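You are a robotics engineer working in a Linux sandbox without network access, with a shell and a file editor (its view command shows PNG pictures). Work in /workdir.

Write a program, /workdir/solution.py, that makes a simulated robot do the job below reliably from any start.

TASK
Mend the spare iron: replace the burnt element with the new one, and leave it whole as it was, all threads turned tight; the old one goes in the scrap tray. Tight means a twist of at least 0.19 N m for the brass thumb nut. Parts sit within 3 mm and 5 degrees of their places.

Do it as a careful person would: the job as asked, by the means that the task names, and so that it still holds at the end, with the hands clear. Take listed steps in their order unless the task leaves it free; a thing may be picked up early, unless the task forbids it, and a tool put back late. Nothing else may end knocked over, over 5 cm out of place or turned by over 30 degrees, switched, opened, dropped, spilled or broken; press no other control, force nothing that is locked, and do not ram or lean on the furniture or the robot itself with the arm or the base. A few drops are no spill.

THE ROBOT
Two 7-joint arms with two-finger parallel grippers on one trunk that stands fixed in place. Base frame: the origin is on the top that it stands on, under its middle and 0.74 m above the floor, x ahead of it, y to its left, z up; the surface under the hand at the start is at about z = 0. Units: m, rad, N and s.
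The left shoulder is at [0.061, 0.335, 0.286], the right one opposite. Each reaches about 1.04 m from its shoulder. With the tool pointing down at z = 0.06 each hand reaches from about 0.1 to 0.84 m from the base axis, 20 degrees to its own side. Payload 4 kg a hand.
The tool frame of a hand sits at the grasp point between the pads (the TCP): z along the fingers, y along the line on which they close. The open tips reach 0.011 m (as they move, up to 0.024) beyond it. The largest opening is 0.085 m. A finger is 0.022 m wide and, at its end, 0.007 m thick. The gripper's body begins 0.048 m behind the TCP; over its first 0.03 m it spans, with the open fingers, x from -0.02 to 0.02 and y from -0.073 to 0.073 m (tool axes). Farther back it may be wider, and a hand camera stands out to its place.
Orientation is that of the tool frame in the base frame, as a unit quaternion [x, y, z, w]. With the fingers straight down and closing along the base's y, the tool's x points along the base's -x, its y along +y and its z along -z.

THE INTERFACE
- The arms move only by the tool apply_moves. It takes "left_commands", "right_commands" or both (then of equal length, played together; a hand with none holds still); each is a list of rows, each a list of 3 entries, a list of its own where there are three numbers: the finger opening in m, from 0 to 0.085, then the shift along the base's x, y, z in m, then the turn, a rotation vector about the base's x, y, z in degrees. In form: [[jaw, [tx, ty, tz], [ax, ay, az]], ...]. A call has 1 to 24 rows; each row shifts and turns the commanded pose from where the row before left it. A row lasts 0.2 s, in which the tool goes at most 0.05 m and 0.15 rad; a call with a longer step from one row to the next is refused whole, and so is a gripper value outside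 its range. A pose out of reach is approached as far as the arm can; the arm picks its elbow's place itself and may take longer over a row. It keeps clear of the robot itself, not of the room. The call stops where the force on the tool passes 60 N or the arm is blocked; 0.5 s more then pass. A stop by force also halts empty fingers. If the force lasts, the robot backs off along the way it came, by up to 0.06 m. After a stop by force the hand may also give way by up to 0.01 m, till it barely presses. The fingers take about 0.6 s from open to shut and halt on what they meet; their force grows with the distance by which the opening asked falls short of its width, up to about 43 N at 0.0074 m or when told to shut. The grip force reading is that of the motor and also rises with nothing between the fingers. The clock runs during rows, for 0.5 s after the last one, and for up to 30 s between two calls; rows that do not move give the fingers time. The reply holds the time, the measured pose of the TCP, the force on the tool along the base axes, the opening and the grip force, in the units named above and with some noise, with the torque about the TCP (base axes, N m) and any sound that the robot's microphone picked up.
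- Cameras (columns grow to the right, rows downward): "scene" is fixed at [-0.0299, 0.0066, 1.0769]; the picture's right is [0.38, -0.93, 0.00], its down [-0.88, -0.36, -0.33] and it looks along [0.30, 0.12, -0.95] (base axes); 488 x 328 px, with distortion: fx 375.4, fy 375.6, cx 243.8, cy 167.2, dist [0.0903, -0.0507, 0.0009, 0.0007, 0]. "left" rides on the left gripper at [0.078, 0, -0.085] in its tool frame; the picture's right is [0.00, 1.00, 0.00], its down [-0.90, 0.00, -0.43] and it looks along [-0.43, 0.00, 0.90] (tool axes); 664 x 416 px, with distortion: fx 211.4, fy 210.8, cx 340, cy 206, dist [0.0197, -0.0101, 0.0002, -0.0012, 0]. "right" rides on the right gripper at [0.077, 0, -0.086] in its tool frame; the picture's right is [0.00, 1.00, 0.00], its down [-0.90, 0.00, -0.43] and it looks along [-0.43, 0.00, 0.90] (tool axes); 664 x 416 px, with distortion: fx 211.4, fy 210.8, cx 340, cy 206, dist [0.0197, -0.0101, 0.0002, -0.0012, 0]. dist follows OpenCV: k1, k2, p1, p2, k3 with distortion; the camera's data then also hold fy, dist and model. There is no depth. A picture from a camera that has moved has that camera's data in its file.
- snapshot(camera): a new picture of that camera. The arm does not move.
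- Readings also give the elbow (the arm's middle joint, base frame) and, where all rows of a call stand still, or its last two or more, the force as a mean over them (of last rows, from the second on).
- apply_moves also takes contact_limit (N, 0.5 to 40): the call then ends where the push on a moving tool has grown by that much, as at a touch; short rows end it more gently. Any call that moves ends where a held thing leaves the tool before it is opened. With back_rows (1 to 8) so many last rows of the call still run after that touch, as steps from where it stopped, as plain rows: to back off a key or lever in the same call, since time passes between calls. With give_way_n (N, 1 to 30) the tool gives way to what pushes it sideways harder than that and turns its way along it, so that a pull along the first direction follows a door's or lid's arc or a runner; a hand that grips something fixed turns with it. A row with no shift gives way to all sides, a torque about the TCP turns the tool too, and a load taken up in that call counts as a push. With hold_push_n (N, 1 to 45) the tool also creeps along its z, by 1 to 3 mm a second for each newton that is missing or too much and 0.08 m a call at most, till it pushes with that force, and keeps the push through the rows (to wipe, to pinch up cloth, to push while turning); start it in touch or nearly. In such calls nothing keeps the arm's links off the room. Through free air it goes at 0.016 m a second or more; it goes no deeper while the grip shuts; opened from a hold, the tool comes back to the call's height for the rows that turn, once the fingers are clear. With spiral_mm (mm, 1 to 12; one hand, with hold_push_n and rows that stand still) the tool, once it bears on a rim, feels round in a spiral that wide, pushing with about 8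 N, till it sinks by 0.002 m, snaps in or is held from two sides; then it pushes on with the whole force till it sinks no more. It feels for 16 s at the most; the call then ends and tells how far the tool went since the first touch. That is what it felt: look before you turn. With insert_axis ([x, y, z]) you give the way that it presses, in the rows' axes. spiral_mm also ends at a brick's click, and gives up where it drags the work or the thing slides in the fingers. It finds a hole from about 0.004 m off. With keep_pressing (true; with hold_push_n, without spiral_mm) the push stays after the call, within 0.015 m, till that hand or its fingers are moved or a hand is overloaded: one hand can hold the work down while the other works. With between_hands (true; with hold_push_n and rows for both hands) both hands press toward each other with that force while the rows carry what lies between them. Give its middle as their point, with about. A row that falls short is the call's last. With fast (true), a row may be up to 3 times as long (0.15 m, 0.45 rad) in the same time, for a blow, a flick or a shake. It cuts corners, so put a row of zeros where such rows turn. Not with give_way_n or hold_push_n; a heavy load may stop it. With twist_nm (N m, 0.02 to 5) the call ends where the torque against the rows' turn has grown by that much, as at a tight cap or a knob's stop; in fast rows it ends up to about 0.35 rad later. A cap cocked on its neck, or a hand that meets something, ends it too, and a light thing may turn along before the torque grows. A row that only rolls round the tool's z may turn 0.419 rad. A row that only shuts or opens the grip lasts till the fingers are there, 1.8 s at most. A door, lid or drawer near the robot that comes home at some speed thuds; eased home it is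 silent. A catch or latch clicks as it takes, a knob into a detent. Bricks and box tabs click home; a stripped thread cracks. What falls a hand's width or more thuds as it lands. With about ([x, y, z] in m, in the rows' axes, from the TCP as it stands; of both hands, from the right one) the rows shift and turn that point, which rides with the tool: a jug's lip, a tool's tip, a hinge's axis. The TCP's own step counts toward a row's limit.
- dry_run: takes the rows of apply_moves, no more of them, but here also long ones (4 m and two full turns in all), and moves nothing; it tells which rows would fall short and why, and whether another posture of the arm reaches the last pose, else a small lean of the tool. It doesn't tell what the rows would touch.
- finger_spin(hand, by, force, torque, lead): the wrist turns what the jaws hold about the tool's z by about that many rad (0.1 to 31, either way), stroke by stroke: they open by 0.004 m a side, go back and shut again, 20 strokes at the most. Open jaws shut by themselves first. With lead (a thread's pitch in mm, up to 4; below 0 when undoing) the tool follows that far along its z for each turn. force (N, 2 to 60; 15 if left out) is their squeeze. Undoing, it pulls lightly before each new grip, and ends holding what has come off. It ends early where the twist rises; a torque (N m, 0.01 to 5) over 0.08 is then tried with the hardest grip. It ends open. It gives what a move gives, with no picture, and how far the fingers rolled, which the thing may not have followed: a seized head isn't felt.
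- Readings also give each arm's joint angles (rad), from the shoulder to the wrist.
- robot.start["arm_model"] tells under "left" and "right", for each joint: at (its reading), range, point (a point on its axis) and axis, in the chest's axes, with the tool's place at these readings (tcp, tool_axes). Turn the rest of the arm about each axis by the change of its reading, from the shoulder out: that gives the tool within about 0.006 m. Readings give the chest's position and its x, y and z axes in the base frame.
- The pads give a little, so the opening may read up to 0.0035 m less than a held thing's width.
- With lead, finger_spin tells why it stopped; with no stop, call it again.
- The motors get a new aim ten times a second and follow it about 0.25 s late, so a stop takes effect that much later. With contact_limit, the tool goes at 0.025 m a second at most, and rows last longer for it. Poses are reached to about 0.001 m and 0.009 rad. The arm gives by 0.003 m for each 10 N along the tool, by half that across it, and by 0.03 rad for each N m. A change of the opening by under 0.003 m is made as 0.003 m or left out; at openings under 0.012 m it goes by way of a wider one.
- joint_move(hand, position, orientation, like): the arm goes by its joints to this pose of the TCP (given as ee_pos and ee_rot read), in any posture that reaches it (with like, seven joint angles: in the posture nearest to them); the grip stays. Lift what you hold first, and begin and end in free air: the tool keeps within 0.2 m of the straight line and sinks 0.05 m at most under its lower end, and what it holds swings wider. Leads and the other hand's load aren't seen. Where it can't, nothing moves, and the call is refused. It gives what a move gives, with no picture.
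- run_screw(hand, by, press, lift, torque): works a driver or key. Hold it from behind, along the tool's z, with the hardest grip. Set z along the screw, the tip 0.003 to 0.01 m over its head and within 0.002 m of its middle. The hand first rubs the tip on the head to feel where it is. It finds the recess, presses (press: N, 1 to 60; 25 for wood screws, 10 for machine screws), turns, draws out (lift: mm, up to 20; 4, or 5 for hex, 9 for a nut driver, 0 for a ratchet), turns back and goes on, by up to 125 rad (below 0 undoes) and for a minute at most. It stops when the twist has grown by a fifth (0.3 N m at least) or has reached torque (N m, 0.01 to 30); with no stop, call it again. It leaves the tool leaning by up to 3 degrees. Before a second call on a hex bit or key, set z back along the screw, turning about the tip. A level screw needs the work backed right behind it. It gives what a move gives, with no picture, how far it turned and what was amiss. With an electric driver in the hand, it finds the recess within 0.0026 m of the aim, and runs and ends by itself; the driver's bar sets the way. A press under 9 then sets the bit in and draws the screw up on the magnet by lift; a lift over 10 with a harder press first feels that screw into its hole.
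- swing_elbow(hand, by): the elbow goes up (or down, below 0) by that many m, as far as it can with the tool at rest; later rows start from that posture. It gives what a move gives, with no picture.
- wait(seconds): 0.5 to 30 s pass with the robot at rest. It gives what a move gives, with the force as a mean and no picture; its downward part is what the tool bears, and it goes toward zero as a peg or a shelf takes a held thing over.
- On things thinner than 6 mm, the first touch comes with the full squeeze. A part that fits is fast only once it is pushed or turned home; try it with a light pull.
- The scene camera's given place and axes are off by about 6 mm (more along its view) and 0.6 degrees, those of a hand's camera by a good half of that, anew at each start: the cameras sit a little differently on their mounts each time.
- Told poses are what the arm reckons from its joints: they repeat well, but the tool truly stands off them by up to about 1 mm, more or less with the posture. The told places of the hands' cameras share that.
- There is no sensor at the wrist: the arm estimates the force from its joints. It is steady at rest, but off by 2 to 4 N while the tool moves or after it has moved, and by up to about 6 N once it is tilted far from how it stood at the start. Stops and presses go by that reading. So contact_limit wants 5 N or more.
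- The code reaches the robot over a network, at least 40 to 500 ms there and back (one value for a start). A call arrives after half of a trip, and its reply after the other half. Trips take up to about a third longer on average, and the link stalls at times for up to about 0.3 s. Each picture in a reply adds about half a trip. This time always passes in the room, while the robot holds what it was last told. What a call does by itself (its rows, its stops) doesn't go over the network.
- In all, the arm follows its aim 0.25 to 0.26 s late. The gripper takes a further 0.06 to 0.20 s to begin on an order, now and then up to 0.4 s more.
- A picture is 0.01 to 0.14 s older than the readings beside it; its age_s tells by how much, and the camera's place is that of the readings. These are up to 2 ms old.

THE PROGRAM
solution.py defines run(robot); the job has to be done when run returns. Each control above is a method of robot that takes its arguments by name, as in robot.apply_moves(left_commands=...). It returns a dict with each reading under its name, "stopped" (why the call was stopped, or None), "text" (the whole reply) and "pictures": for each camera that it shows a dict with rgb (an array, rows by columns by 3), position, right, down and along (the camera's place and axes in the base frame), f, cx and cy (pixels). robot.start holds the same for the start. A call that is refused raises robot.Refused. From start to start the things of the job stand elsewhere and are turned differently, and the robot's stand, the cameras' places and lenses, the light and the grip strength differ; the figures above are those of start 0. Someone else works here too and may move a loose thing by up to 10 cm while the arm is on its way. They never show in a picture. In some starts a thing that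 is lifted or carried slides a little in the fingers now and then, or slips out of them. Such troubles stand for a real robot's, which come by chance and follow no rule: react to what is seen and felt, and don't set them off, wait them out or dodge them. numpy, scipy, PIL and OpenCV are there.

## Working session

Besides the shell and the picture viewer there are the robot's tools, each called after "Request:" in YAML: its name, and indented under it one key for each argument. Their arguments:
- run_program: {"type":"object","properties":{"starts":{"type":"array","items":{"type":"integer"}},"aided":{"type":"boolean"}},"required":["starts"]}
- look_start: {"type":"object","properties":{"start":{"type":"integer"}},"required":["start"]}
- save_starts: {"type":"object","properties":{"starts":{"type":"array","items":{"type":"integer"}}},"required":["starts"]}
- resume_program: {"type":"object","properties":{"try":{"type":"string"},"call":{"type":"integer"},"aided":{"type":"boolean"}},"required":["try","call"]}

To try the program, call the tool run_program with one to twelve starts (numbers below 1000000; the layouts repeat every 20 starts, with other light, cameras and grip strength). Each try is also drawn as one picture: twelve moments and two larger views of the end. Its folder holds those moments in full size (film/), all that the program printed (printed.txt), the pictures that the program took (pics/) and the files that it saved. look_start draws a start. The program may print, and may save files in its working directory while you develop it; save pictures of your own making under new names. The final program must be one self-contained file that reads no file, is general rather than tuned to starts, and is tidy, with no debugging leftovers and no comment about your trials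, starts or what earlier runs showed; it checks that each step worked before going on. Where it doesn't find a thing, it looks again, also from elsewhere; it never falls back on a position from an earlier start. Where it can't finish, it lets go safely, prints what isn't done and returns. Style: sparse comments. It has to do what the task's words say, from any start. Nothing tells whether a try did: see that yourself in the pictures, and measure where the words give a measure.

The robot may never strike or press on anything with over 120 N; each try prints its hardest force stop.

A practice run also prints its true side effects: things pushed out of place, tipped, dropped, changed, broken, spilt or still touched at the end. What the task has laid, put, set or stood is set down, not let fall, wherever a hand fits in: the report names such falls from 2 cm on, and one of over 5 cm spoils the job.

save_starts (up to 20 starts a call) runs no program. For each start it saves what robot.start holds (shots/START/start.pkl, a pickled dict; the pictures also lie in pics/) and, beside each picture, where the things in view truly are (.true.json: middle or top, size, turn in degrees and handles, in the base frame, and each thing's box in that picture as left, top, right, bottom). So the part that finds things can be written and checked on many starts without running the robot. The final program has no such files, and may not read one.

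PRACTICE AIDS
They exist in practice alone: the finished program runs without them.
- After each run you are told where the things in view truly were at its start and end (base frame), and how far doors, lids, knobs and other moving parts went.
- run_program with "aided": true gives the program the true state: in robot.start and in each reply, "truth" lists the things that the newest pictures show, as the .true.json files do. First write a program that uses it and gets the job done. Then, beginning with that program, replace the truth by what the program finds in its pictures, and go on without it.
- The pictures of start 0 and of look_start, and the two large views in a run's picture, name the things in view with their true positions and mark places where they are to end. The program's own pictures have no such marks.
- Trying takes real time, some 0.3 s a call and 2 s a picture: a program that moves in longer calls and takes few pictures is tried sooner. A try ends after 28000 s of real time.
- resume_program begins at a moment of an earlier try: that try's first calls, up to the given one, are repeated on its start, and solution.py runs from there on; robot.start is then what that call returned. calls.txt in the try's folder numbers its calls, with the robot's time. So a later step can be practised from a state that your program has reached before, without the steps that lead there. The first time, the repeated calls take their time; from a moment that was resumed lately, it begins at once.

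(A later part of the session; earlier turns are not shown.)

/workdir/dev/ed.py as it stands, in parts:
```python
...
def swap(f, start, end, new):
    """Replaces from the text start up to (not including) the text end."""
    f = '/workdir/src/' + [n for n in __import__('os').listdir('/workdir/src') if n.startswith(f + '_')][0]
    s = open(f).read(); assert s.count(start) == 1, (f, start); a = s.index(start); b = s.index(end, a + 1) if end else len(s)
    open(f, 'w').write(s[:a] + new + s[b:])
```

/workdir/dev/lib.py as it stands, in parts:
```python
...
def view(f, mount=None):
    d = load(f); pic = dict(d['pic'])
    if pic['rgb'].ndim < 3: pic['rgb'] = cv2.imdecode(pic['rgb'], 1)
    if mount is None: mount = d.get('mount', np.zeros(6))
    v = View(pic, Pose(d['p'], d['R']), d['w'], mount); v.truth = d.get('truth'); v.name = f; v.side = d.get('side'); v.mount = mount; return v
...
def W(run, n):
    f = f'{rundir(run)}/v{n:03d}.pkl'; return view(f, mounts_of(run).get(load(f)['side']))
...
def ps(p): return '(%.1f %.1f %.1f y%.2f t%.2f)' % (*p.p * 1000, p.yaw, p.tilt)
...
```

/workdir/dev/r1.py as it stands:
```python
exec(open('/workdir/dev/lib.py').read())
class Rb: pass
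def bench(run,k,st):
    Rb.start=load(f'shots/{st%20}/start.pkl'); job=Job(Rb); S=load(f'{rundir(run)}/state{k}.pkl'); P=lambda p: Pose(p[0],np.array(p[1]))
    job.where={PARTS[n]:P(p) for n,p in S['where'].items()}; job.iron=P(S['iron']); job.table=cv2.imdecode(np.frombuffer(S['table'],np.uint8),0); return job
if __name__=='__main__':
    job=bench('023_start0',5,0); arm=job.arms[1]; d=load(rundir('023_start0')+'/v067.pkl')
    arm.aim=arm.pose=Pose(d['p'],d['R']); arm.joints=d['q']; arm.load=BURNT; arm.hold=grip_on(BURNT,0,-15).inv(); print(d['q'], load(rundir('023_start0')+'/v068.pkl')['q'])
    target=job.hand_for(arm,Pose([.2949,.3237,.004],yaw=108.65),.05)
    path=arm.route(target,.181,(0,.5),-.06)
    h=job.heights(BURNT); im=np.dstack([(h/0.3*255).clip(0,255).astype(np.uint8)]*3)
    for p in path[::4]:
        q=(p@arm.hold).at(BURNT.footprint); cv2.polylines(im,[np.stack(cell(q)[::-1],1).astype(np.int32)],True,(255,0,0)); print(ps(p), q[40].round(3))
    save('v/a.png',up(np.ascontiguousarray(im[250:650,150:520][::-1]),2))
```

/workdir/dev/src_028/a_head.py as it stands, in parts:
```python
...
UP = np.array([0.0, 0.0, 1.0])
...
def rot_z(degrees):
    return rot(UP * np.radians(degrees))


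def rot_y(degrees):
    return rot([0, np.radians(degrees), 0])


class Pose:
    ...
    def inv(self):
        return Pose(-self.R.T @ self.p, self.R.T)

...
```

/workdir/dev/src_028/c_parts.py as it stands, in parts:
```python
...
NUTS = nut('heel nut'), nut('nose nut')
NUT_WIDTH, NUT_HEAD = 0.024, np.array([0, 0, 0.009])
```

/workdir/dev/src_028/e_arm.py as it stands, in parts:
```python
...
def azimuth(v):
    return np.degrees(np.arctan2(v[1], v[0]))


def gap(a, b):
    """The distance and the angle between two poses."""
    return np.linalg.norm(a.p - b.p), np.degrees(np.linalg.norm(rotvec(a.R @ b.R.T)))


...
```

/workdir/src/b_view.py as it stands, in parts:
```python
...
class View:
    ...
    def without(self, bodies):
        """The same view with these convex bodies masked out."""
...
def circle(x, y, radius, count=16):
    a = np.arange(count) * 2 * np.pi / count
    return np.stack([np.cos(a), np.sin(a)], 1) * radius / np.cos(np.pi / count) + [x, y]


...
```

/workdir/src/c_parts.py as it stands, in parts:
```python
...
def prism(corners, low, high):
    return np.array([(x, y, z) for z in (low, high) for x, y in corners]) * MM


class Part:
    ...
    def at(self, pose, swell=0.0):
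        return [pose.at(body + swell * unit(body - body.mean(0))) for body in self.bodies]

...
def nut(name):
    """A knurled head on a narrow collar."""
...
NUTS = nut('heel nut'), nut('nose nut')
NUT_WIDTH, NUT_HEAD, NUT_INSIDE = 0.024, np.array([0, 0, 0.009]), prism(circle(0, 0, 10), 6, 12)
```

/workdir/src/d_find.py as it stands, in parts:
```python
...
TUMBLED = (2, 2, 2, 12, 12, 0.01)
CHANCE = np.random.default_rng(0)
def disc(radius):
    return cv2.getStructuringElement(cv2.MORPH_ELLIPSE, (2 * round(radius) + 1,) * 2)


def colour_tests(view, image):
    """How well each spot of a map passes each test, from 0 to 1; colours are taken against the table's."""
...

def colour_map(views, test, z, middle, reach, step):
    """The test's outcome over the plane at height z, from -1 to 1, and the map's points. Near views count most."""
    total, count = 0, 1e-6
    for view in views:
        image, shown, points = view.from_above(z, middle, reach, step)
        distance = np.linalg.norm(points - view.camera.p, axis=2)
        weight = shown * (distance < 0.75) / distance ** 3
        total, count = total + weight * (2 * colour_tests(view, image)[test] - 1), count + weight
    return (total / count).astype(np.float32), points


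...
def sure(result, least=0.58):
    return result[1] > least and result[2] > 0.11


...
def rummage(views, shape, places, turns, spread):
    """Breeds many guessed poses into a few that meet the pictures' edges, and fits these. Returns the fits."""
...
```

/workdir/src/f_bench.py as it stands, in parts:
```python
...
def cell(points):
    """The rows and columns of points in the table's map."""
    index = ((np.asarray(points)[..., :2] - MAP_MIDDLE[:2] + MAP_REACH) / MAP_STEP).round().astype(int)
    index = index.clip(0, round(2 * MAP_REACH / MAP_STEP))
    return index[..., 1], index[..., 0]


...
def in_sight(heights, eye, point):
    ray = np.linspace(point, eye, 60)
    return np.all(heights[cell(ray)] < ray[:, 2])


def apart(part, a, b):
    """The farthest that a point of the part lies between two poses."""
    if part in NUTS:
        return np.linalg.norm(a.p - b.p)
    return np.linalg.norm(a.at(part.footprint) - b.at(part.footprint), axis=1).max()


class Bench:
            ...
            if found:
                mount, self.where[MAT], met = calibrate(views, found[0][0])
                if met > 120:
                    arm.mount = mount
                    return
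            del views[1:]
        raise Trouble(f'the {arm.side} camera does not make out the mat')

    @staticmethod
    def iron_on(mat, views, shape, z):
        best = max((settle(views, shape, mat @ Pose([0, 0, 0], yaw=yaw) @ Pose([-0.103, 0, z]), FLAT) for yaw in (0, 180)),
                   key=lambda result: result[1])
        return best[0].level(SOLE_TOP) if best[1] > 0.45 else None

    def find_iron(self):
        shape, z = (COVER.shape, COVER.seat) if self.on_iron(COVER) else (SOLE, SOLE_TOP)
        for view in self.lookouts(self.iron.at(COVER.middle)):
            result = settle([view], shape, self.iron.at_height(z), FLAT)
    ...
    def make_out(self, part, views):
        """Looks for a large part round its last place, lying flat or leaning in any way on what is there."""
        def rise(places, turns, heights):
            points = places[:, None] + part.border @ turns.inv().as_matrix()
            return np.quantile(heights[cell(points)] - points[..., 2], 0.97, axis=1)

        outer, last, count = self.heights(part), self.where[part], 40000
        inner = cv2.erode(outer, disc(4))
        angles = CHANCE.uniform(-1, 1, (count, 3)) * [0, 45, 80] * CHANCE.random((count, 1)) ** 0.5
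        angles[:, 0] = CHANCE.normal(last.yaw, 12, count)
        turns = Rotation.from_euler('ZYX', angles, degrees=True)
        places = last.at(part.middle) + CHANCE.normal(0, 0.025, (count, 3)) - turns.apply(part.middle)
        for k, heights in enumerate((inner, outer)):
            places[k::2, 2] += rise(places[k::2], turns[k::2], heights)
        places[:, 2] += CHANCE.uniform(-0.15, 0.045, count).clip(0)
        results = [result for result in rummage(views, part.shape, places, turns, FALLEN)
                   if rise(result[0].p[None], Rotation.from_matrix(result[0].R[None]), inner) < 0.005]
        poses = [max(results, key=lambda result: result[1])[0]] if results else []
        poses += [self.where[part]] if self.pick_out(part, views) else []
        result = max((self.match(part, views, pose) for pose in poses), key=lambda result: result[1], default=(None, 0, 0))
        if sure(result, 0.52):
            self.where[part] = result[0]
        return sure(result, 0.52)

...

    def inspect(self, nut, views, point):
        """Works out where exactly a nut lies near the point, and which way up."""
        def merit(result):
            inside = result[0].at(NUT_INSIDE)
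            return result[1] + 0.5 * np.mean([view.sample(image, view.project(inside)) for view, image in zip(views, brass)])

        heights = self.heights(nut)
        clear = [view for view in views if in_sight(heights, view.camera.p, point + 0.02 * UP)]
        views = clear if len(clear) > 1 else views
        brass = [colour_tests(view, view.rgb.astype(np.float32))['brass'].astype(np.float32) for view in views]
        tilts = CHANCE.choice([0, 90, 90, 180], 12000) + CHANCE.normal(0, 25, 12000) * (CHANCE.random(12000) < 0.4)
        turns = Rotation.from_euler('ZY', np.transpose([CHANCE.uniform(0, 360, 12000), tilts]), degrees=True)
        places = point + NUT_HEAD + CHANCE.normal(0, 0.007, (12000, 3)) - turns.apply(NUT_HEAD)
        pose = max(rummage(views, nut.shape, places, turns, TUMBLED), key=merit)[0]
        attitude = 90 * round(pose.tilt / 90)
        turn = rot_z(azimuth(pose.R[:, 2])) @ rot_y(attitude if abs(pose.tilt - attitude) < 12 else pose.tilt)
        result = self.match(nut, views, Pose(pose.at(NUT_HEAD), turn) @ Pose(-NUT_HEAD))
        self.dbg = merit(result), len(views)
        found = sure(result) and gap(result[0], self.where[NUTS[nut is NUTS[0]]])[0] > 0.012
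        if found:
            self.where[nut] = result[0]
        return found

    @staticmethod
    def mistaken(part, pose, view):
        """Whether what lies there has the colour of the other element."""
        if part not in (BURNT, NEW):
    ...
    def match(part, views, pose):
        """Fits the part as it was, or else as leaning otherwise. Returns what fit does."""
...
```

```bash
cd /workdir && python - <<'E'
import sys; sys.path.insert(0,'dev'); from ed import *
swap('f','    def inspect(self','    @staticmethod\n    def mistaken','''    def inspect(self, nut, views, point):
        """Works out where exactly a nut lies near the point, and which way up."""
        def brassiness(pose):
            return np.mean([overlap(view, image, [pose.at(body) for body in NUT_BODIES]) for view, image in zip(views, brass)])

        heights = self.heights(nut)
        clear = [view for view in views if in_sight(heights, view.camera.p, point + 0.02 * UP)]
        views = clear if len(clear) > 1 else views
        brass = [colour_tests(view, view.rgb.astype(np.float32))['brass'] for view in views]
        tilts = CHANCE.choice([0, 90, 90, 180], 12000) + CHANCE.normal(0, 25, 12000) * (CHANCE.random(12000) < 0.4)
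        turns = Rotation.from_euler('ZY', np.transpose([CHANCE.uniform(0, 360, 12000), tilts]), degrees=True)
        places = point + NUT_HEAD + CHANCE.normal(0, 0.007, (12000, 3)) - turns.apply(NUT_HEAD)
        places[::2, 2] += sunk(np.vstack(NUT_BODIES), places[::2], turns[::2], cv2.erode(heights, disc(2)))
        results = rummage(views, nut.shape, places, turns, TUMBLED)
        self.all = [(r[0], r[1], brassiness(r[0])) for r in results]
        pose = max(results, key=lambda result: result[1] + 2 * brassiness(result[0]))[0]
        attitude = 90 * round(pose.tilt / 90)
        turn = rot_z(azimuth(pose.R[:, 2])) @ rot_y(attitude if abs(pose.tilt - attitude) < 12 else pose.tilt)
        result = self.match(nut, views, Pose(pose.at(NUT_HEAD), turn) @ Pose(-NUT_HEAD))
        self.dbg = result[1] + brassiness(result[0]) / 2, len(views)
        found = sure(result) and gap(result[0], self.where[NUTS[nut is NUTS[0]]])[0] > 0.012
        if found:
            self.where[nut] = result[0]
        return found

''')
sub('f','''def apart(part''','''def sunk(points, places, turns, heights):
    """How deep these points of a thing lie in what is under them, for each of many poses."""
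    points = places[:, None] + points @ turns.inv().as_matrix()
    return np.quantile(heights[cell(points)] - points[..., 2], 0.97, axis=1)


def apart(part''')
sub('f','''        def rise(places, turns, heights):
            points = places[:, None] + part.border @ turns.inv().as_matrix()
            return np.quantile(heights[cell(points)] - points[..., 2], 0.97, axis=1)

''','')
sub('f','rise(places[k::2], turns[k::2], heights)','sunk(part.border, places[k::2], turns[k::2], heights)')
sub('f','if rise(result[0].p[None]','if sunk(part.border, result[0].p[None]')
sub('c','''NUT_WIDTH, NUT_HEAD, NUT_INSIDE = 0.024, np.array([0, 0, 0.009]), prism(circle(0, 0, 10), 6, 12)
''','''NUT_WIDTH, NUT_HEAD = 0.024, np.array([0, 0, 0.009])
NUT_BODIES = prism(circle(0, 0, 11.7), 4, 14), prism(circle(0, 0, 6.7), 0, 4)
''')
sub('d','''def colour_map(''','''def overlap(view, evidence, bodies):
    """How nearly the bodies and a patch of the evidence coincide in the picture, from 0 to 1."""
    inside = view.mask - view.without(bodies).mask
    around = cv2.dilate(inside, disc(6)) - inside
    return evidence[inside > 0].sum() / (np.count_nonzero(inside) + evidence[around > 0].sum() + 1)


def colour_map(''')
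E
export OMP_NUM_THREADS=1 OPENBLAS_NUM_THREADS=1; time python dev/n9.py 02,031
cat > dev/t1.py <<'E'
exec(open('/workdir/dev/r1.py').read().split("if __name__")[0])
run='031_start45'
for n in (34,44):
    job=bench(run,1,5); vs=[W(run,k) for k in (n,n+1,n+2)]; job.inspect(NUTS[0],vs,np.array([0.3466,0.0451,0.005]))
    for p,m,b in job.all: print(ps(p),'%.2f %.2f'%(m,b))
    print()
E
python dev/t1.py
```

```text
Counter({'right': 52, 'none': 9, 'false': 2, 'lost': 2, 'WRONG': 2}) right met [0.6  0.73 0.84] none met [0.38 0.4  0.44]
false 026_start0 v67 (528.1 -224.8 13.9 y124.77 t180.00) 0.86 brass 0.92 n3
right 026_start10 v51 truth [0.436, -0.174, 0.007] t0 | (435.8 -172.8 1.0 y-23.37 t0.00) e1.6 met 0.63 vis 0.47 brass 0.89 n3
right 026_start5 v80 truth [0.3, -0.099, 0.021] t149 | (301.9 -101.6 27.4 y143.80 t150.05) e1.1 met 0.71 vis 0.56 brass 0.79 n3
false 026_start7 v24 (267.2 44.3 71.8 y101.85 t180.00) 0.88 brass 0.82 n2
right 026_start7 v27 truth [0.267, 0.045, 0.064] t180 | (267.3 44.6 72.0 y118.82 t180.00) e1.1 met 0.75 vis 0.56 brass 0.78 n3
right 027_start21 v38 truth [0.24, -0.246, 0.016] t0 | (239.1 -246.3 10.2 y29.62 t0.00) e1.5 met 0.64 vis 0.47 brass 0.87 n3
right 027_start39 v24 truth [0.37, 0.007, 0.013] t90 | (363.6 6.3 13.4 y0.09 t90.00) e1.0 met 0.73 vis 0.32 brass 0.81 n3
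right 027_start39 v45 truth [0.444, -0.132, 0.007] t180 | (444.1 -133.0 14.6 y-72.52 t180.00) e1.2 met 0.72 vis 0.56 brass 0.81 n3
lost 031_start45 v24 truth [0.349, 0.046, 0.022] t90 | (354.4 45.6 16.5 y-172.35 t90.00) e5.9 met 0.58 vis 0.23 brass 0.75 n2
none 031_start45 v27 (373.6 257.6 6.3 y-179.49 t90.00) 0.38 brass 0.00 n3
none 031_start45 v30 (325.9 41.1 61.6 y-3.45 t90.00) 0.34 brass 0.14 n3
right 031_start45 v34 truth [0.349, 0.046, 0.022] t90 | (355.3 48.6 24.4 y-174.26 t90.00) e3.2 met 0.60 vis 0.23 brass 0.75 n2
none 031_start45 v40 (204.3 -40.1 4.0 y-178.12 t90.00) 0.38 brass 0.00 n3
WRONG 031_start45 v44 truth [0.349, 0.046, 0.022] t90 | (334.6 43.2 17.0 y5.90 t103.64) e10.4 met 0.58 vis 0.22 brass 0.54 n2
none 031_start45 v47 (239.2 9.4 61.7 y-179.10 t69.00) 0.39 brass 0.00 n3
none 031_start45 v50 (193.5 -34.0 11.0 y0.76 t90.00) 0.37 brass 0.00 n3
lost 031_start45 v54 truth [0.349, 0.046, 0.022] t90 | (335.5 41.8 19.9 y7.63 t105.03) e8.5 met 0.51 vis 0.22 brass 0.57 n2
none 031_start45 v57 (248.8 5.7 66.0 y7.72 t90.00) 0.35 brass 0.00 n3
none 031_start45 v60 (242.5 -225.0 -3.6 y-19.24 t20.67) 0.39 brass 0.00 n3
WRONG 031_start45 v64 truth [0.349, 0.046, 0.022] t90 | (354.6 45.9 16.9 y-172.33 t90.00) e5.3 met 0.64 vis 0.23 brass 0.75 n2
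none 031_start45 v67 (270.0 488.0 11.5 y-88.48 t72.49) 0.44 brass 0.00 n3
(335.5 46.9 26.5 y5.56 t101.48) 0.62 0.58
(335.2 47.2 24.5 y6.46 t100.91) 0.59 0.57
(333.7 43.0 20.3 y7.69 t106.98) 0.50 0.56
(352.0 49.6 20.5 y-170.55 t76.73) 0.58 0.66
(332.7 48.4 17.7 y9.84 t105.54) 0.57 0.48
(333.8 40.6 20.4 y5.53 t107.46) 0.42 0.50
(347.7 55.7 18.3 y179.02 t78.41) 0.55 0.32
(347.0 40.9 17.9 y175.72 t78.01) 0.42 0.41
(334.8 43.2 18.8 y7.90 t99.69) 0.50 0.61
(345.4 39.0 17.8 y100.76 t103.35) 0.49 0.63
(354.3 41.9 18.9 y-173.42 t84.25) 0.59 0.60
(332.4 42.8 18.1 y0.36 t111.50) 0.51 0.50
(333.4 46.4 10.5 y6.60 t95.80) 0.44 0.56
(345.4 38.9 18.0 y-76.64 t103.42) 0.52 0.63
(346.3 39.6 21.6 y98.18 t109.68) 0.50 0.65

(342.6 41.3 63.8 y175.22 t71.08) 0.47 0.00
(329.6 38.9 66.3 y-0.91 t100.22) 0.56 0.00
(341.4 30.3 14.1 y2.51 t100.95) 0.45 0.25
(349.1 44.3 20.6 y176.37 t76.89) 0.52 0.46
(348.5 38.4 19.5 y175.40 t76.86) 0.49 0.38
(328.6 47.5 63.6 y-4.66 t104.27) 0.62 0.00
(350.0 47.4 24.2 y175.84 t75.86) 0.62 0.46
(330.2 47.7 18.1 y-3.27 t103.17) 0.42 0.35
(340.7 42.8 3.8 y-0.73 t100.17) 0.44 0.45
(349.4 56.8 20.8 y177.74 t73.79) 0.51 0.30
(334.6 43.4 17.5 y5.18 t104.03) 0.55 0.53
(341.7 43.4 11.4 y-0.67 t97.81) 0.57 0.51
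(342.3 44.7 17.8 y-0.86 t97.75) 0.45 0.57
(335.9 46.2 28.3 y12.32 t101.65) 0.57 0.50
(354.9 45.2 15.8 y-172.85 t87.96) 0.68 0.73

real	1m18.309s
user	2m6.133s
sys	0m14.344s
```

```bash
cd /workdir && wc -l src/*.py && cat src/a_head.py src/b_view.py
```

```text
   73 src/a_head.py
  207 src/b_view.py
  143 src/c_parts.py
  180 src/d_find.py
  286 src/e_arm.py
  498 src/f_bench.py
  339 src/g_job.py
 1726 total
"""Replaces the burnt element of the spare iron and screws the iron together again."""
import copy
import itertools

import cv2
import numpy as np
from scipy.spatial.transform import Rotation, Slerp

MM = 0.001
UP = np.array([0.0, 0.0, 1.0])


class Trouble(Exception):
    """A step did not work."""


def unit(v):
    return v / (np.linalg.norm(v, axis=-1, keepdims=True) + 1e-12)


def wrap(degrees):
    return (degrees + 180) % 360 - 180


def rot(vector):
    return cv2.Rodrigues(np.asarray(vector, float))[0]


def rotvec(R):
    return Rotation.from_matrix(R).as_rotvec()


def rot_z(degrees):
    return rot(UP * np.radians(degrees))


def rot_y(degrees):
    return rot([0, np.radians(degrees), 0])


class Pose:
    def __init__(self, p, R=None, yaw=0.0):
        self.p = np.array(p, float)
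        self.R = rot_z(yaw) if R is None else R

    def __matmul__(self, other):
        return Pose(self.at(other.p), self.R @ other.R)

    def at(self, points):
        return np.asarray(points, float) @ self.R.T + self.p

    def inv(self):
        return Pose(-self.R.T @ self.p, self.R.T)

    def moved(self, shift):
        return Pose(self.p + shift, self.R)

    def at_height(self, z):
        return Pose([self.p[0], self.p[1], z], self.R)

    def turned(self, degrees):
        return Pose(self.p, rot_z(degrees) @ self.R)

    def level(self, z):
        return Pose([self.p[0], self.p[1], z], yaw=self.yaw)

    @property
    def yaw(self):
        return np.degrees(np.arctan2(-self.R[0, 1], self.R[1, 1]))

    @property
    def tilt(self):
        return np.degrees(np.arccos(np.clip(self.R[2, 2], -1, 1)))


# ---------------------------------------------------------------- pictures

class View:
    """A hand camera's picture, with the correction of the camera's mount."""

    def __init__(self, picture, tool, opening, mount):
        self.rgb = picture['rgb']
        self.light = (self.rgb.astype(np.float32) / 255) ** 2.2
        self.focal = np.array([picture['f'], picture['fy']])
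        self.middle = np.array([picture['cx'], picture['cy']])
        self.dist = np.array(picture['dist'], float)
        u, _, vt = np.linalg.svd(np.array([picture[k] for k in ('right', 'down', 'along')], float).T)
        self.told = Pose(picture['position'], u @ vt)
        self.tool, self.opening = tool, opening
        self.set_mount(mount)

    def set_mount(self, mount):
        self.camera = self.told @ Pose(mount[:3], rot(mount[3:]))
        self.mask = np.pad(np.full(np.subtract(self.rgb.shape[:2], 6), 255, np.uint8), 3)
        self.mask = self.without(self.tool.at(body) for body in gripper_bodies(self.opening)).mask

    def without(self, bodies):
        """The same view with these convex bodies masked out."""
        view = copy.copy(self)
        view.mask = self.mask.copy()
        for body in bodies:
            body = body[(body - self.camera.p) @ self.camera.R[:, 2] > 0.005]
            if len(body) > 2:
                corners = self.project(body, clip=False).clip(-5000, 5000)
                cv2.fillConvexPoly(view.mask, cv2.convexHull(corners.round().astype(np.int32)), 0)
        return view

    def project(self, points, clip=True):
        d = (points - self.camera.p) @ self.camera.R
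        depth = np.maximum(d[..., 2], 1e-3)
        x, y = d[..., 0] / depth, d[..., 1] / depth
        k1, k2, p1, p2, k3 = self.dist
        r2 = np.minimum(x * x + y * y, 4.5)
        k = 1 + r2 * (k1 + r2 * (k2 + r2 * k3))
        uv = np.stack([x * k + 2 * p1 * x * y + p2 * (r2 + 2 * x * x),
                       y * k + 2 * p2 * x * y + p1 * (r2 + 2 * y * y)], -1) * self.focal + self.middle
        return np.where((r2 >= 4.5)[..., None], -1e3, uv) if clip else uv

    def sample(self, image, uv, how=cv2.INTER_LINEAR):
        uv = np.asarray(uv, np.float32)
        if uv.ndim == 2:
            return cv2.remap(image, uv[None], None, how)[0]
        return cv2.remap(image, uv, None, how)

    def shows(self, uv):
        return self.sample(self.mask, uv, cv2.INTER_NEAREST) > 0

    def from_above(self, z, middle, reach, step):
        """The plane at height z as a map: columns run along x, rows along y."""
        ticks = np.arange(-reach, reach + step / 2, step)
        x, y = np.meshgrid(middle[0] + ticks, middle[1] + ticks)
        points = np.stack([x, y, np.full_like(x, z)], -1)
        uv = self.project(points)
        return self.sample(self.rgb, uv, cv2.INTER_CUBIC).astype(np.float32), self.shows(uv), points


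def gripper_bodies(opening):
    """Boxes in the tool frame that enclose the gripper."""
    def slab(*sections):
        return np.array([[x, y, z] for half, near, far, z in sections for x in (-half, half) for y in (near, far)])

    gap, tip = opening / 2, tip_length(opening)
    bodies = [slab((0.008, -0.04, 0.04, -0.048), (0.033, -0.04, 0.04, -0.068))]
    for side in (1, -1):
        for sections in (((0.011, gap, gap + 0.008, tip), (0.011, gap, gap + 0.009, tip - 0.038)),
                         ((0.008, gap + 0.006, gap + 0.013, tip - 0.018), (0.013, gap + 0.005, gap + 0.026, tip - 0.05)),
                         ((0.018, gap + 0.003, gap + 0.024, tip - 0.047), (0.018, 0.008, 0.06, -0.085))):
            bodies.append(slab(*sections) * [1, side, 1])
    return bodies


def tip_length(opening):
    return 0.0245 - 0.0135 * (opening / 0.085) ** 2.5


class Shape:
    """Points along a thing's edges and dark lines. With green, only edges that are green inside count."""

    FIELDS = 'points', 'tangents', 'sign', 'line', 'facing', 'slant', 'radius'

    def __init__(self, *strokes, green=False):
        self.green = green
        for name, columns in zip(self.FIELDS, zip(*strokes)):
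            setattr(self, name, np.concatenate(columns))

    def seen_from(self, view, pose, index=slice(None)):
        points, tangents = pose.at(self.points[index]), self.tangents[index] @ pose.R.T
        return points + self.radius[index, None] * unit(np.cross(tangents, view.camera.p - points)), tangents


def stroke(corners, z, step=3, closed=True, sign=0, line=False, side=0, up=0, slant=0.0, trim=0.0, radius=0.0):
    """Edge points along a polygon in mm.

    sign is 1 where an anticlockwise polygon is dark inside. side 1 keeps the edges that face away from
    the camera, -1 those that face it; up 1 keeps them when seen from above, -1 from below, and more
    steeply than the slant. With a radius, the polygon is the axis of a rod.
    """
    corners = np.array([(*c, z)[:3] for c in corners], float)
    points, tangents = [], []
    for a, b in zip(corners, np.roll(corners, -1, 0) if closed else corners[1:]):
        length = np.linalg.norm(b - a)
        count = max(1, round(length * (1 - 2 * trim) / step))
        share = trim + (1 - 2 * trim) * (np.arange(count) + 0.5) / count
        points.append(a + (b - a) * share[:, None])
        tangents.append(np.tile((b - a) / length, (count, 1)))
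    points, tangents = np.vstack(points) * MM, np.vstack(tangents)
    each = np.ones(len(points))
    facing = np.cross(UP, tangents) * side + UP * up
    return points, tangents, each * sign, each * line > 0, facing, each * slant, each * radius * MM


def circle(x, y, radius, count=16):
    a = np.arange(count) * 2 * np.pi / count
    return np.stack([np.cos(a), np.sin(a)], 1) * radius / np.cos(np.pi / count) + [x, y]


def box(x0, x1, y0, y1):
    return [(x0, y0), (x1, y0), (x1, y1), (x0, y1)]


def trace(view, shape, pose, reach):
    """Searches across each point of the shape for its edge or line in the picture."""
    points, tangents = shape.seen_from(view, pose)
    uv = view.project(points)
    along = unit(view.project(points + 1e-4 * tangents) - uv)
    across = along[:, ::-1] * [-1, 1]
    seen = view.shows(uv) & view.shows(uv + 2 * across) & view.shows(uv - 2 * across)
    seen &= np.sum(unit(view.camera.p - points) * (shape.facing @ pose.R.T), 1) >= shape.slant
    index = np.flatnonzero(seen)
    if not len(index):
        return index, np.zeros((0, 2)), np.zeros((0, 2)), np.zeros(0)
    uv, along, across = uv[index], along[index], across[index]
    offsets = np.arange(-reach - 2, reach + 2.25, 0.5)
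    spots = uv[:, None] + across[:, None] * offsets[:, None]
    profile = sum(view.sample(view.light, spots + k * along[:, None], cv2.INTER_CUBIC) for k in (-1, 0, 1)) / 3
    profile /= (profile.mean((1, 2), keepdims=True).clip(0) + 0.004) ** 0.55
    slope = profile[:, 4:-2] - profile[:, 2:-4]
    sign = shape.sign[index, None]
    response = np.linalg.norm(slope, axis=2) * (slope[..., 0] * sign >= 0)
    if shape.green:
        green = np.log((profile[..., 1].clip(0) + 0.01) / (profile[..., 0].clip(0) + 0.01))
        response *= green[:, :-6] - green[:, 6:] > 0.35
    grey = profile.mean(2)
    valley = np.minimum(grey[:, 6:], grey[:, :-6]) + (grey[:, 6:] + grey[:, :-6]) / 2 - 2 * grey[:, 3:-3]
    response = np.where(shape.line[index, None], valley, response) * view.shows(spots[:, 3:-3])
    before, here, after = response[:, :-2], response[:, 1:-1], response[:, 2:]
    offsets = offsets[4:-4]
    best = np.argmax(here * ((here >= before) & (here > after)) / (1 + (offsets / reach * 1.5) ** 2), 1)
    a, b, c = (r[np.arange(len(best)), best] for r in (before, here, after))
    peak = (b >= a) & (b > c)
    shift = offsets[best] + 0.25 * (a - c) / np.minimum(a - 2 * b + c, -1e-9) * peak
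    return index, uv + across * shift[:, None], across, np.clip((b - 0.015) / 0.06, 0, 1) * peak


def misses(view, shape, pose, traced):
    index, found, across, _ = traced
    return np.sum((view.project(shape.seen_from(view, pose, index)[0]) - found) * across, 1)


def solve(residuals, size, prior, scale):
    """Gauss-Newton with Cauchy weights; residuals(x) gives misses and their weights."""
    x = np.zeros(size)
    miss, weight = residuals(x)
    jacobian = np.stack([(residuals(x + 1e-6 * e)[0] - miss) / 1e-6 for e in np.eye(size)], 1)
    offset, spread = prior
    for _ in range(8):
        w = weight / (1 + ((miss + jacobian @ x) / scale) ** 2) / (1 + scale ** 2)
        x = -np.linalg.solve(jacobian.T @ (jacobian * w[:, None]) + np.diag(spread ** -2.0),
                             jacobian.T @ (w * miss) + offset / spread ** 2)
    return x


def fit(views, shape, pose, spread, reaches=(6, 4, 3, 2, 2)):
    """Moves the shape onto its edges. spread: freedom along and about its axes in mm and degrees.

    Returns the pose, the share of its visible edges that were met, and the share that is visible.
    """
    spread = np.array(spread, float) * ([MM] * 3 + [np.pi / 180] * 3)
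    middle = shape.points.mean(0)
    start, total = pose, np.zeros(6)

    def placed(x):
        turn = rot(x[3:])
        return start @ Pose(middle + x[:3] - turn @ middle, turn)

    for reach in reaches:
        traces = [trace(view, shape, pose, reach) for view in views]
        weight = np.concatenate([t[3] for t in traces])
        if weight.sum() < 6:
            return pose, 0.0, 0.0

        def residuals(x):
            trial = placed(total + x)
            return np.concatenate([misses(v, shape, trial, t) for v, t in zip(views, traces)]), weight

        total = total + solve(residuals, 6, (total, spread), reach / 5)
        pose = placed(total)
    miss, _ = residuals(np.zeros(6))
    met = np.mean((abs(miss) < 0.7) * np.minimum(1, 2 * weight))
    return pose, met, len(weight) / len(shape.points) / len(views)
```

```bash
cd /workdir && cat src/c_parts.py src/d_find.py
```

```text
# ---------------------------------------------------------------- the parts
# Their sizes are in mm from the heel hole, x toward the nose, z up from the underside.

SPAN = 181
HOLES = np.array([[0, 0, 0], [SPAN * MM, 0, 0]])
TRAY_FLOOR, MAT_TOP, SOLE_TOP, SHANK_TOP, THREAD_TOP, STUD_TOP = 0.004, 0.009, 0.0202, 0.053, 0.063, 0.067


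def half_width(x, heel, tip, half):
    widest = heel + 0.3 * (tip - heel)
    back = np.clip(widest - x, 0, None) / (widest - heel)
    front = np.clip(x - widest, 0, None) / (tip - widest)
    return half * (1 - 0.1 * back ** 2 - front ** 2.2)


def outline(heel, tip, half, cut=0):
    x = np.linspace(heel, tip - cut, 41)
    y = half_width(x, heel, tip, half)
    return list(zip(x, -y))[:-1] + list(zip(x, y))[::-1]


def sheet(z, radius):
    return [stroke(outline(-12, 210, 47.5), z, step=4, side=1)] + [
        stroke(circle(x, 0, radius, 12), z, side=1) for x in (0, SPAN)]


def wires():
    k = np.arange(20)
    x = -5.07 + 4.01 * k
    y = np.where(k % 2, 7.7, half_width(x, -12, 210, 47.5) - 4.3)
    return [stroke(list(zip(x[run], side * y[run])), 3, step=5, closed=False, line=True, trim=0.25)
            for side in (1, -1) for run in (slice(7), slice(15, None))]


def pins():
    return [stroke(circle(37.6, y, 2.1, 12), 23.5, sign=1) for y in (-6, 6)]


def raised(corners, low, high, closed=True):
    return [stroke(corners, z, step=2, closed=closed, sign=1, side=side, trim=0.1) for z, side in ((low, -1), (high, 1))]


def rod(a, b, radius, sign=0):
    return [stroke(ends, 0, step=2, closed=False, sign=sign, radius=radius) for ends in ((a, b), (b, a))]


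def cover_edges():
    top, bevel = outline(-12.4, 212, 47.5), outline(-16, 215, 51.1)
    return [stroke(top[12:-12], 36, step=4, closed=False, side=1), stroke([top[-1], top[0]], 36, closed=False),
            stroke(bevel[-14:] + bevel[:14], 31.5, step=4, closed=False, side=1),
            *raised(box(18.9, 47, 21.9, 42), 36, 38.6),
            *raised([(48, 16), (37, 16), (37, -16), (48, -16)], 36, 39, closed=False),
            stroke(circle(43, -33, 4.1, 12), 36), stroke(circle(0, 0, 3.7, 12), 36),
            *(stroke(circle(x, 32, 1.8, 6), 39.5, sign=-1) for x in (26, 40))]


def handle_edges():
    """The handle's outline as the hand that holds it sees it."""
    bend = np.array([122.5, 0, 80])
    ways = [0.01 * np.array([np.cos(a), np.sin(a), 0]) for a in np.radians(np.arange(15, 166, 15))]
    return rod((68, 0, 85), (82, 0, 85), 12.1, 1) + [
        stroke([bend - way, bend + way], 0, closed=False, sign=1, radius=12.1) for way in ways]


def prism(corners, low, high):
    return np.array([(x, y, z) for z in (low, high) for x, y in corners]) * MM


class Part:
    """What a thing looks like and how it is held.

    Its patches, at the height face, pass the test named by colour, and a rim round them does not.
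    The fingers take its last body, their tips ending at grip. On the iron its underside rests at seat,
    and the studs enter its holes at entry.
    """

    def __init__(self, name, shape, footprint, top, colour, face, patches=None, rim=10, held=None, bodies=(),
                 grip=(0, 0, 0), seat=0.0, entry=0):
        self.name, self.shape, self.held = name, shape, held or shape
        self.bodies = [prism(footprint, 0, top), *bodies]
        self.footprint = self.bodies[0][:len(footprint)]
        self.middle = (self.footprint.max(0) + self.footprint.min(0)) / 2
        self.border = stroke(footprint, 0, step=6)[0][::2]
        self.spots = np.vstack([self.border, (self.border[::2] + self.middle) / 2, self.footprint[len(footprint) // 2]])
        self.radius = np.linalg.norm(self.footprint - self.middle, axis=1).max()
        self.colour, self.face, self.rim = colour, face * MM, rim * MM
        self.patches = [np.array([(x, y, 0) for x, y in patch]) * MM for patch in patches or [footprint]]
        self.grip, self.seat, self.entry = np.array(grip) * MM, seat, entry * MM

    def at(self, pose, swell=0.0):
        return [pose.at(body + swell * unit(body - body.mean(0))) for body in self.bodies]

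    def girth(self, grip):
        """How wide the fingers find it in this grip."""
        return np.ptp(self.bodies[-1] @ grip.R[:, 1])


def frame(x, y, width, low, high):
    """Four bars along the inside of a rectangle."""
    bars = (-x, x, y - width, y), (x - width, x, -y, y)
    return [prism(side * np.array(box(*bar)), low, high) for bar in bars for side in (1, -1)]


def element(name):
    return Part(name, Shape(*sheet(3, 3.75), *wires(), *pins()), outline(-12, 210, 47.5), 3, 'not bare', 3,
                rim=20, bodies=[prism(box(28, 46, -12, 12), 3, 25)], grip=(37, 0, 5), seat=SOLE_TOP)


def nut(name):
    """A knurled head on a narrow collar."""
    rim, hole = circle(0, 0, 12.15, 32), circle(0, 0, 3.3, 20)
    shape = Shape(stroke(rim, 14, up=1, slant=0.25), stroke(hole, 14, sign=1, up=1, slant=0.3),
                  stroke(rim, 4, up=-1, slant=0.25), stroke(hole, 0, sign=-1, up=-1, slant=0.3),
                  *rod((0, 0, 4), (0, 0, 14), 12.15), stroke(circle(0, 0, 7), 0, side=-1, up=-1.3),
                  *(stroke(circle(0, 0, 12.15, 20), z, side=-1) for z in (4, 14)))
    return Part(name, shape, circle(0, 0, 12.15), 14, 'brass', 12, grip=(0, 0, 4), seat=0.057)


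MAT = Part('mat', Shape(stroke(box(-150, 150, -75, 75), 8.2, step=5, sign=1, side=1), green=True),
           box(-150, 150, -75, 75), 9, 'green', 8.2, rim=15,
           patches=[box(-150, -126, -75, 75), box(126, 150, -75, 75), box(-150, 150, -75, -58), box(-150, 150, 58, 75)])
TRAY = Part('scrap tray', Shape(stroke(box(-135, 135, -72.5, 72.5), 28, step=5, side=1, trim=0.08)),
            box(-135, 135, -72.5, 72.5), 4, 'red', 24, rim=15, bodies=frame(135, 72.5, 5, 0, 28))
SOLE = Shape(stroke(outline(-21.1, 226.8, 56.9, 6)[1:-1], 0, step=4, closed=False, side=1),
             stroke([(-21.1, 45), (-21.1, -45)], 0, step=4, closed=False, side=1))
SOLE_BODIES = [prism(outline(-21.1, 226.8, 56.9), -11, 0), *(prism(circle(x, 0, 4), 0, 47) for x in (0, SPAN))]
MAT_RIM = frame(152, 77, 4, 5, 9)
WINDOW = box(25.3, 48.3, -14, 14)
COVER_BAR = prism(box(40, 140, -13, 13), 65, 98)
BLOCK = Shape(stroke([(30, -12), (46.3, -12), (46.3, 12), (30, 12)], 22, step=2, closed=False, trim=0.1), *pins())
BURNT, NEW = element('burnt element'), element('new element')
PLATE = Part('pressure plate', Shape(*sheet(8, 4.1), stroke(WINDOW, 8, step=2, side=-1), stroke(WINDOW, 0, step=4, side=1)),
             outline(-12, 210, 47.5), 8, 'not bare', 8, rim=20, bodies=[prism(box(62, 114, -6, 6), 8, 26)],
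             grip=(88, 0, 12), seat=SOLE_TOP + 0.003)
COVER = Part('cover', Shape(*cover_edges(), stroke(circle(SPAN, 0, 3.7, 12), 36)), outline(-20, 223, 55.5), 36,
             'not bare', 25, rim=20,
             held=Shape(*cover_edges(), *handle_edges()), bodies=[prism(box(37, 143, -12, 12), 36, 100)],
             grip=(90.3, 0, 69), seat=0.022, entry=25)
NUTS = nut('heel nut'), nut('nose nut')
NUT_WIDTH, NUT_HEAD = 0.024, np.array([0, 0, 0.009])
NUT_BODIES = prism(circle(0, 0, 11.7), 4, 14), prism(circle(0, 0, 6.7), 0, 4)


# ---------------------------------------------------------------- finding things

FLAT = (4, 4, 0.01, 0.01, 0.01, 3)
LEVEL = (4, 4, 1, 0.15, 0.15, 3)
UPRIGHT = (3, 3, 2, 0.01, 0.01, 0.01)
LOOSE = (6, 6, 6, 6, 6, 6)
FALLEN = (4, 4, 4, 7, 3, 2)
TUMBLED = (2, 2, 2, 12, 12, 0.01)
CHANCE = np.random.default_rng(0)


def disc(radius):
    return cv2.getStructuringElement(cv2.MORPH_ELLIPSE, (2 * round(radius) + 1,) * 2)


def colour_tests(view, image):
    """How well each spot of a map passes each test, from 0 to 1; colours are taken against the table's."""
    def channels(rgb):
        r, g, b = np.moveaxis(np.log(rgb.clip(0) + np.float32(12)), -1, 0)
        return r - g, g - b, g

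    def above(value, limit, blur):
        return np.clip((value - limit) / blur / 2 + 0.5, 0, 1)

    red, yellow, bright = channels(view.rgb[view.mask > 0][::7])
    wooden = (red > 0) & (red < 0.35) & (yellow > 0.08) & (yellow < 0.55) & (bright > np.percentile(bright, 35))
    table = [np.median(c[wooden]) for c in (red, yellow, bright)] if wooden.sum() > 50 else (0.15, 0.25, 5.2)
    red, yellow, bright = (c - t for c, t in zip(channels(cv2.GaussianBlur(image, (0, 0), 0.7)), table))
    bare = above(red + yellow, -0.1, 0.08) * above(-red, -0.16, 0.04) * above(-yellow, -0.27, 0.05) * above(bright, -0.9, 0.1)
    green = above(-red, 0.23, 0.06)
    return {'green': green, 'red': above(red, 0.4, 0.1),
            'brass': above(yellow, 0.25, 0.1) * above(-red, -0.35, 0.1), 'scorched': above(red, 0.01, 0.1),
            'bare': bare, 'not bare': (1 - bare) * (1 - green)}


def overlap(view, evidence, bodies):
    """How nearly the bodies and a patch of the evidence coincide in the picture, from 0 to 1."""
    inside = view.mask - view.without(bodies).mask
    around = cv2.dilate(inside, disc(6)) - inside
    return evidence[inside > 0].sum() / (np.count_nonzero(inside) + evidence[around > 0].sum() + 1)


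def colour_map(views, test, z, middle, reach, step):
    """The test's outcome over the plane at height z, from -1 to 1, and the map's points. Near views count most."""
    total, count = 0, 1e-6
    for view in views:
        image, shown, points = view.from_above(z, middle, reach, step)
        distance = np.linalg.norm(points - view.camera.p, axis=2)
        weight = shown * (distance < 0.75) / distance ** 3
        total, count = total + weight * (2 * colour_tests(view, image)[test] - 1), count + weight
    return (total / count).astype(np.float32), points


def stencil(part, yaw, step):
    """Weights for a map: positive over the part's patches, negative round them."""
    half = int((part.radius + part.rim) / step) + 2
    inside = np.zeros((2 * half + 1,) * 2, np.uint8)
    for patch in part.patches:
        corners = ((patch - part.middle) @ rot_z(yaw).T)[:, :2] / step + half
        cv2.fillPoly(inside, [(corners * 16).round().astype(np.int32)], 1, shift=4)
    rim = (cv2.distanceTransform(1 - inside, cv2.DIST_L2, 3) < part.rim / step) & (inside == 0)
    return (inside / inside.sum() - rim / rim.sum()).astype(np.float32) / 2


def candidates(views, part, z, middle, reach, yaws):
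    """Poses within reach of middle where the colours suit the part, the likeliest first."""
    step = 0.003 if part.radius > 0.05 else 0.0015
    evidence, points = colour_map(views, part.colour, z + part.face, middle, reach + part.radius + part.rim, step)
    within = np.linalg.norm(points[..., :2] - middle[:2], axis=2) <= reach
    peaks = []
    for yaw in yaws:
        score = cv2.filter2D(evidence, -1, stencil(part, yaw, step), borderType=cv2.BORDER_CONSTANT) * within
        tops = np.argwhere((score > 0.15) & (score == cv2.dilate(score, np.ones((11, 11), np.uint8))))
        peaks += [(score[r, c], points[r, c], yaw) for r, c in tops]
    kept = []
    for score, point, yaw in sorted(peaks, key=lambda peak: -peak[0]):
        if all(np.linalg.norm(point - p) > 0.02 or abs(wrap(yaw - a)) > 25 for _, p, a in kept):
            kept.append((score, point, yaw))
            if len(kept) == 6:
                break
    return [(Pose([*point[:2], z], yaw=yaw) @ Pose(-part.middle), score) for score, point, yaw in kept]


def settle(views, shape, pose, spread, nudge=0.004):
    """Fits from the pose, then from poses round the best fit while that helps. Returns what fit does."""
    middle = shape.points.mean(0)
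    best = fit(views, shape, pose, spread)
    for _ in range(4):
        before = best[1]
        for x, y, yaw in ((2, 0, 0), (-2, 0, 0), (0, 1, 0), (0, -1, 0), (0, 0, 3), (0, 0, -3), (1, 0, 0), (-1, 0, 0)):
            if best[1] > 0.8:
                return best
            if abs(yaw) > 10 * spread[5]:
                continue
            start = pose @ Pose(middle + nudge * np.array([x, y, 0]), yaw=yaw) @ Pose(-middle)
            other = fit(views, shape, start, spread)
            if other[1] > best[1] + 0.03:
                best = other
        if best[1] == before:
            break
        pose = best[0] if max(spread[3:5]) < 1 else Pose(best[0].p, pose.R)
    return best


def sure(result, least=0.58):
    return result[1] > least and result[2] > 0.11


def edge_distances(view):
    """For each of eight directions, how many pixels each spot is from an edge that runs that way."""
    image = cv2.GaussianBlur(view.rgb, (0, 0), 0.9)
    dx, dy = (cv2.Sobel(image, cv2.CV_32F, *order) for order in ((1, 0), (0, 1)))
    across = np.arctan2((2 * dx * dy).sum(2), (dx * dx - dy * dy).sum(2)) / 2
    edges = cv2.Canny(image, 14, 28, L2gradient=True) > 0
    return np.array([cv2.distanceTransform(np.uint8(~edges | (abs(np.cos(across - way)) > 0.3)), cv2.DIST_L2, 3)
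                     for way in np.arange(8) * np.pi / 8])


def likeness(view, distances, shape, places, turns, tolerance):
    """How well the shape meets the picture's edges in each of many poses."""
    every = len(shape.points) // 110 + 1
    points, tangents, facing = (field[::every] @ turns.inv().as_matrix()
                                for field in (shape.points, shape.tangents, shape.facing))
    sight = view.camera.p - places[:, None] - points
    points += places[:, None] + shape.radius[::every, None] * unit(np.cross(tangents, sight))
    uv = view.project(points)
    du, dv = np.moveaxis(view.project(points + 1e-3 * tangents) - uv, -1, 0)
    u, v = np.moveaxis(uv.round().astype(int).clip(0, np.subtract(view.mask.shape[::-1], 1)), -1, 0)
    off = distances[np.round(np.arctan2(dv, du) * 8 / np.pi).astype(int) % 8, v, u]
    seen = (view.mask[v, u] > 0) & ((sight * facing).sum(2) >= 0)
    return (seen * (np.exp(-(off / tolerance) ** 2) - 0.3)).sum(1)


def rummage(views, shape, places, turns, spread):
    """Breeds many guessed poses into a few that meet the pictures' edges, and fits these. Returns the fits."""
    def scores(tolerance):
        parts = [slice(k, k + 2000) for k in range(0, len(places), 2000)]
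        return sum(np.concatenate([likeness(view, edges, shape, places[k], turns[k], tolerance) for k in parts])
                   for view, edges in zip(views, distances))

    distances, middle = [edge_distances(view) for view in views], shape.points.mean(0)
    best = np.argsort(-scores(4))
    for parents, scale in ((250, 1), (125, 0.7), (60, 0.5), (30, 0.3), (15, 0.2)):
        brood = 3000 // parents
        noise = CHANCE.normal(size=(parents, brood, 6)) * spread * scale
        noise[:, 0] = 0
        index, noise = np.repeat(best[:parents], brood), noise.reshape(-1, 6)
        middles = places[index] + turns[index].apply(middle + noise[:, :3] * MM)
        turns = turns[index] * Rotation.from_rotvec(noise[:, 3:], degrees=True)
        places = middles - turns.apply(middle)
        score = scores(1 + 2 * scale).reshape(parents, brood)
        best = (score.argmax(1) + brood * np.arange(parents))[np.argsort(-score.max(1))]
    return [fit(views, shape, Pose(places[k], turns[k].as_matrix()), spread, (3, 2, 2)) for k in best]


def calibrate(views, mat):
    """Works out how a hand's camera sits on its mount from several views of the mat."""
    spread = np.array([0.005] * 3 + [0.008] * 3 + [0.01, 0.01, 0.0004, 0.001, 0.001, 0.05, 0.2])
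    x = np.zeros(13)

    def placed(x):
        for view in views:
            view.set_mount(x[:6])
        return Pose(mat.p + x[6:9], rot(x[9:12]) @ mat.R)

    for reach in (20, 14, 10, 6, 4, 3, 2, 2):
        pose = placed(x)
        traces = [trace(view, MAT.shape, pose, reach) for view in views]
        weight = np.concatenate([t[3] for t in traces])

        def residuals(change):
            trial = placed(x + change)
            miss = [misses(view, MAT.shape, trial, t) for view, t in zip(views, traces)]
            return np.concatenate(miss) + x[12] + change[12], 4 * weight

        x = x + solve(residuals, 13, (x, spread), reach / 4)
    met = np.sum((abs(residuals(np.zeros(13))[0]) < 0.5) & (weight > 0.3))
    return x[:6], placed(x).level(0), met
```

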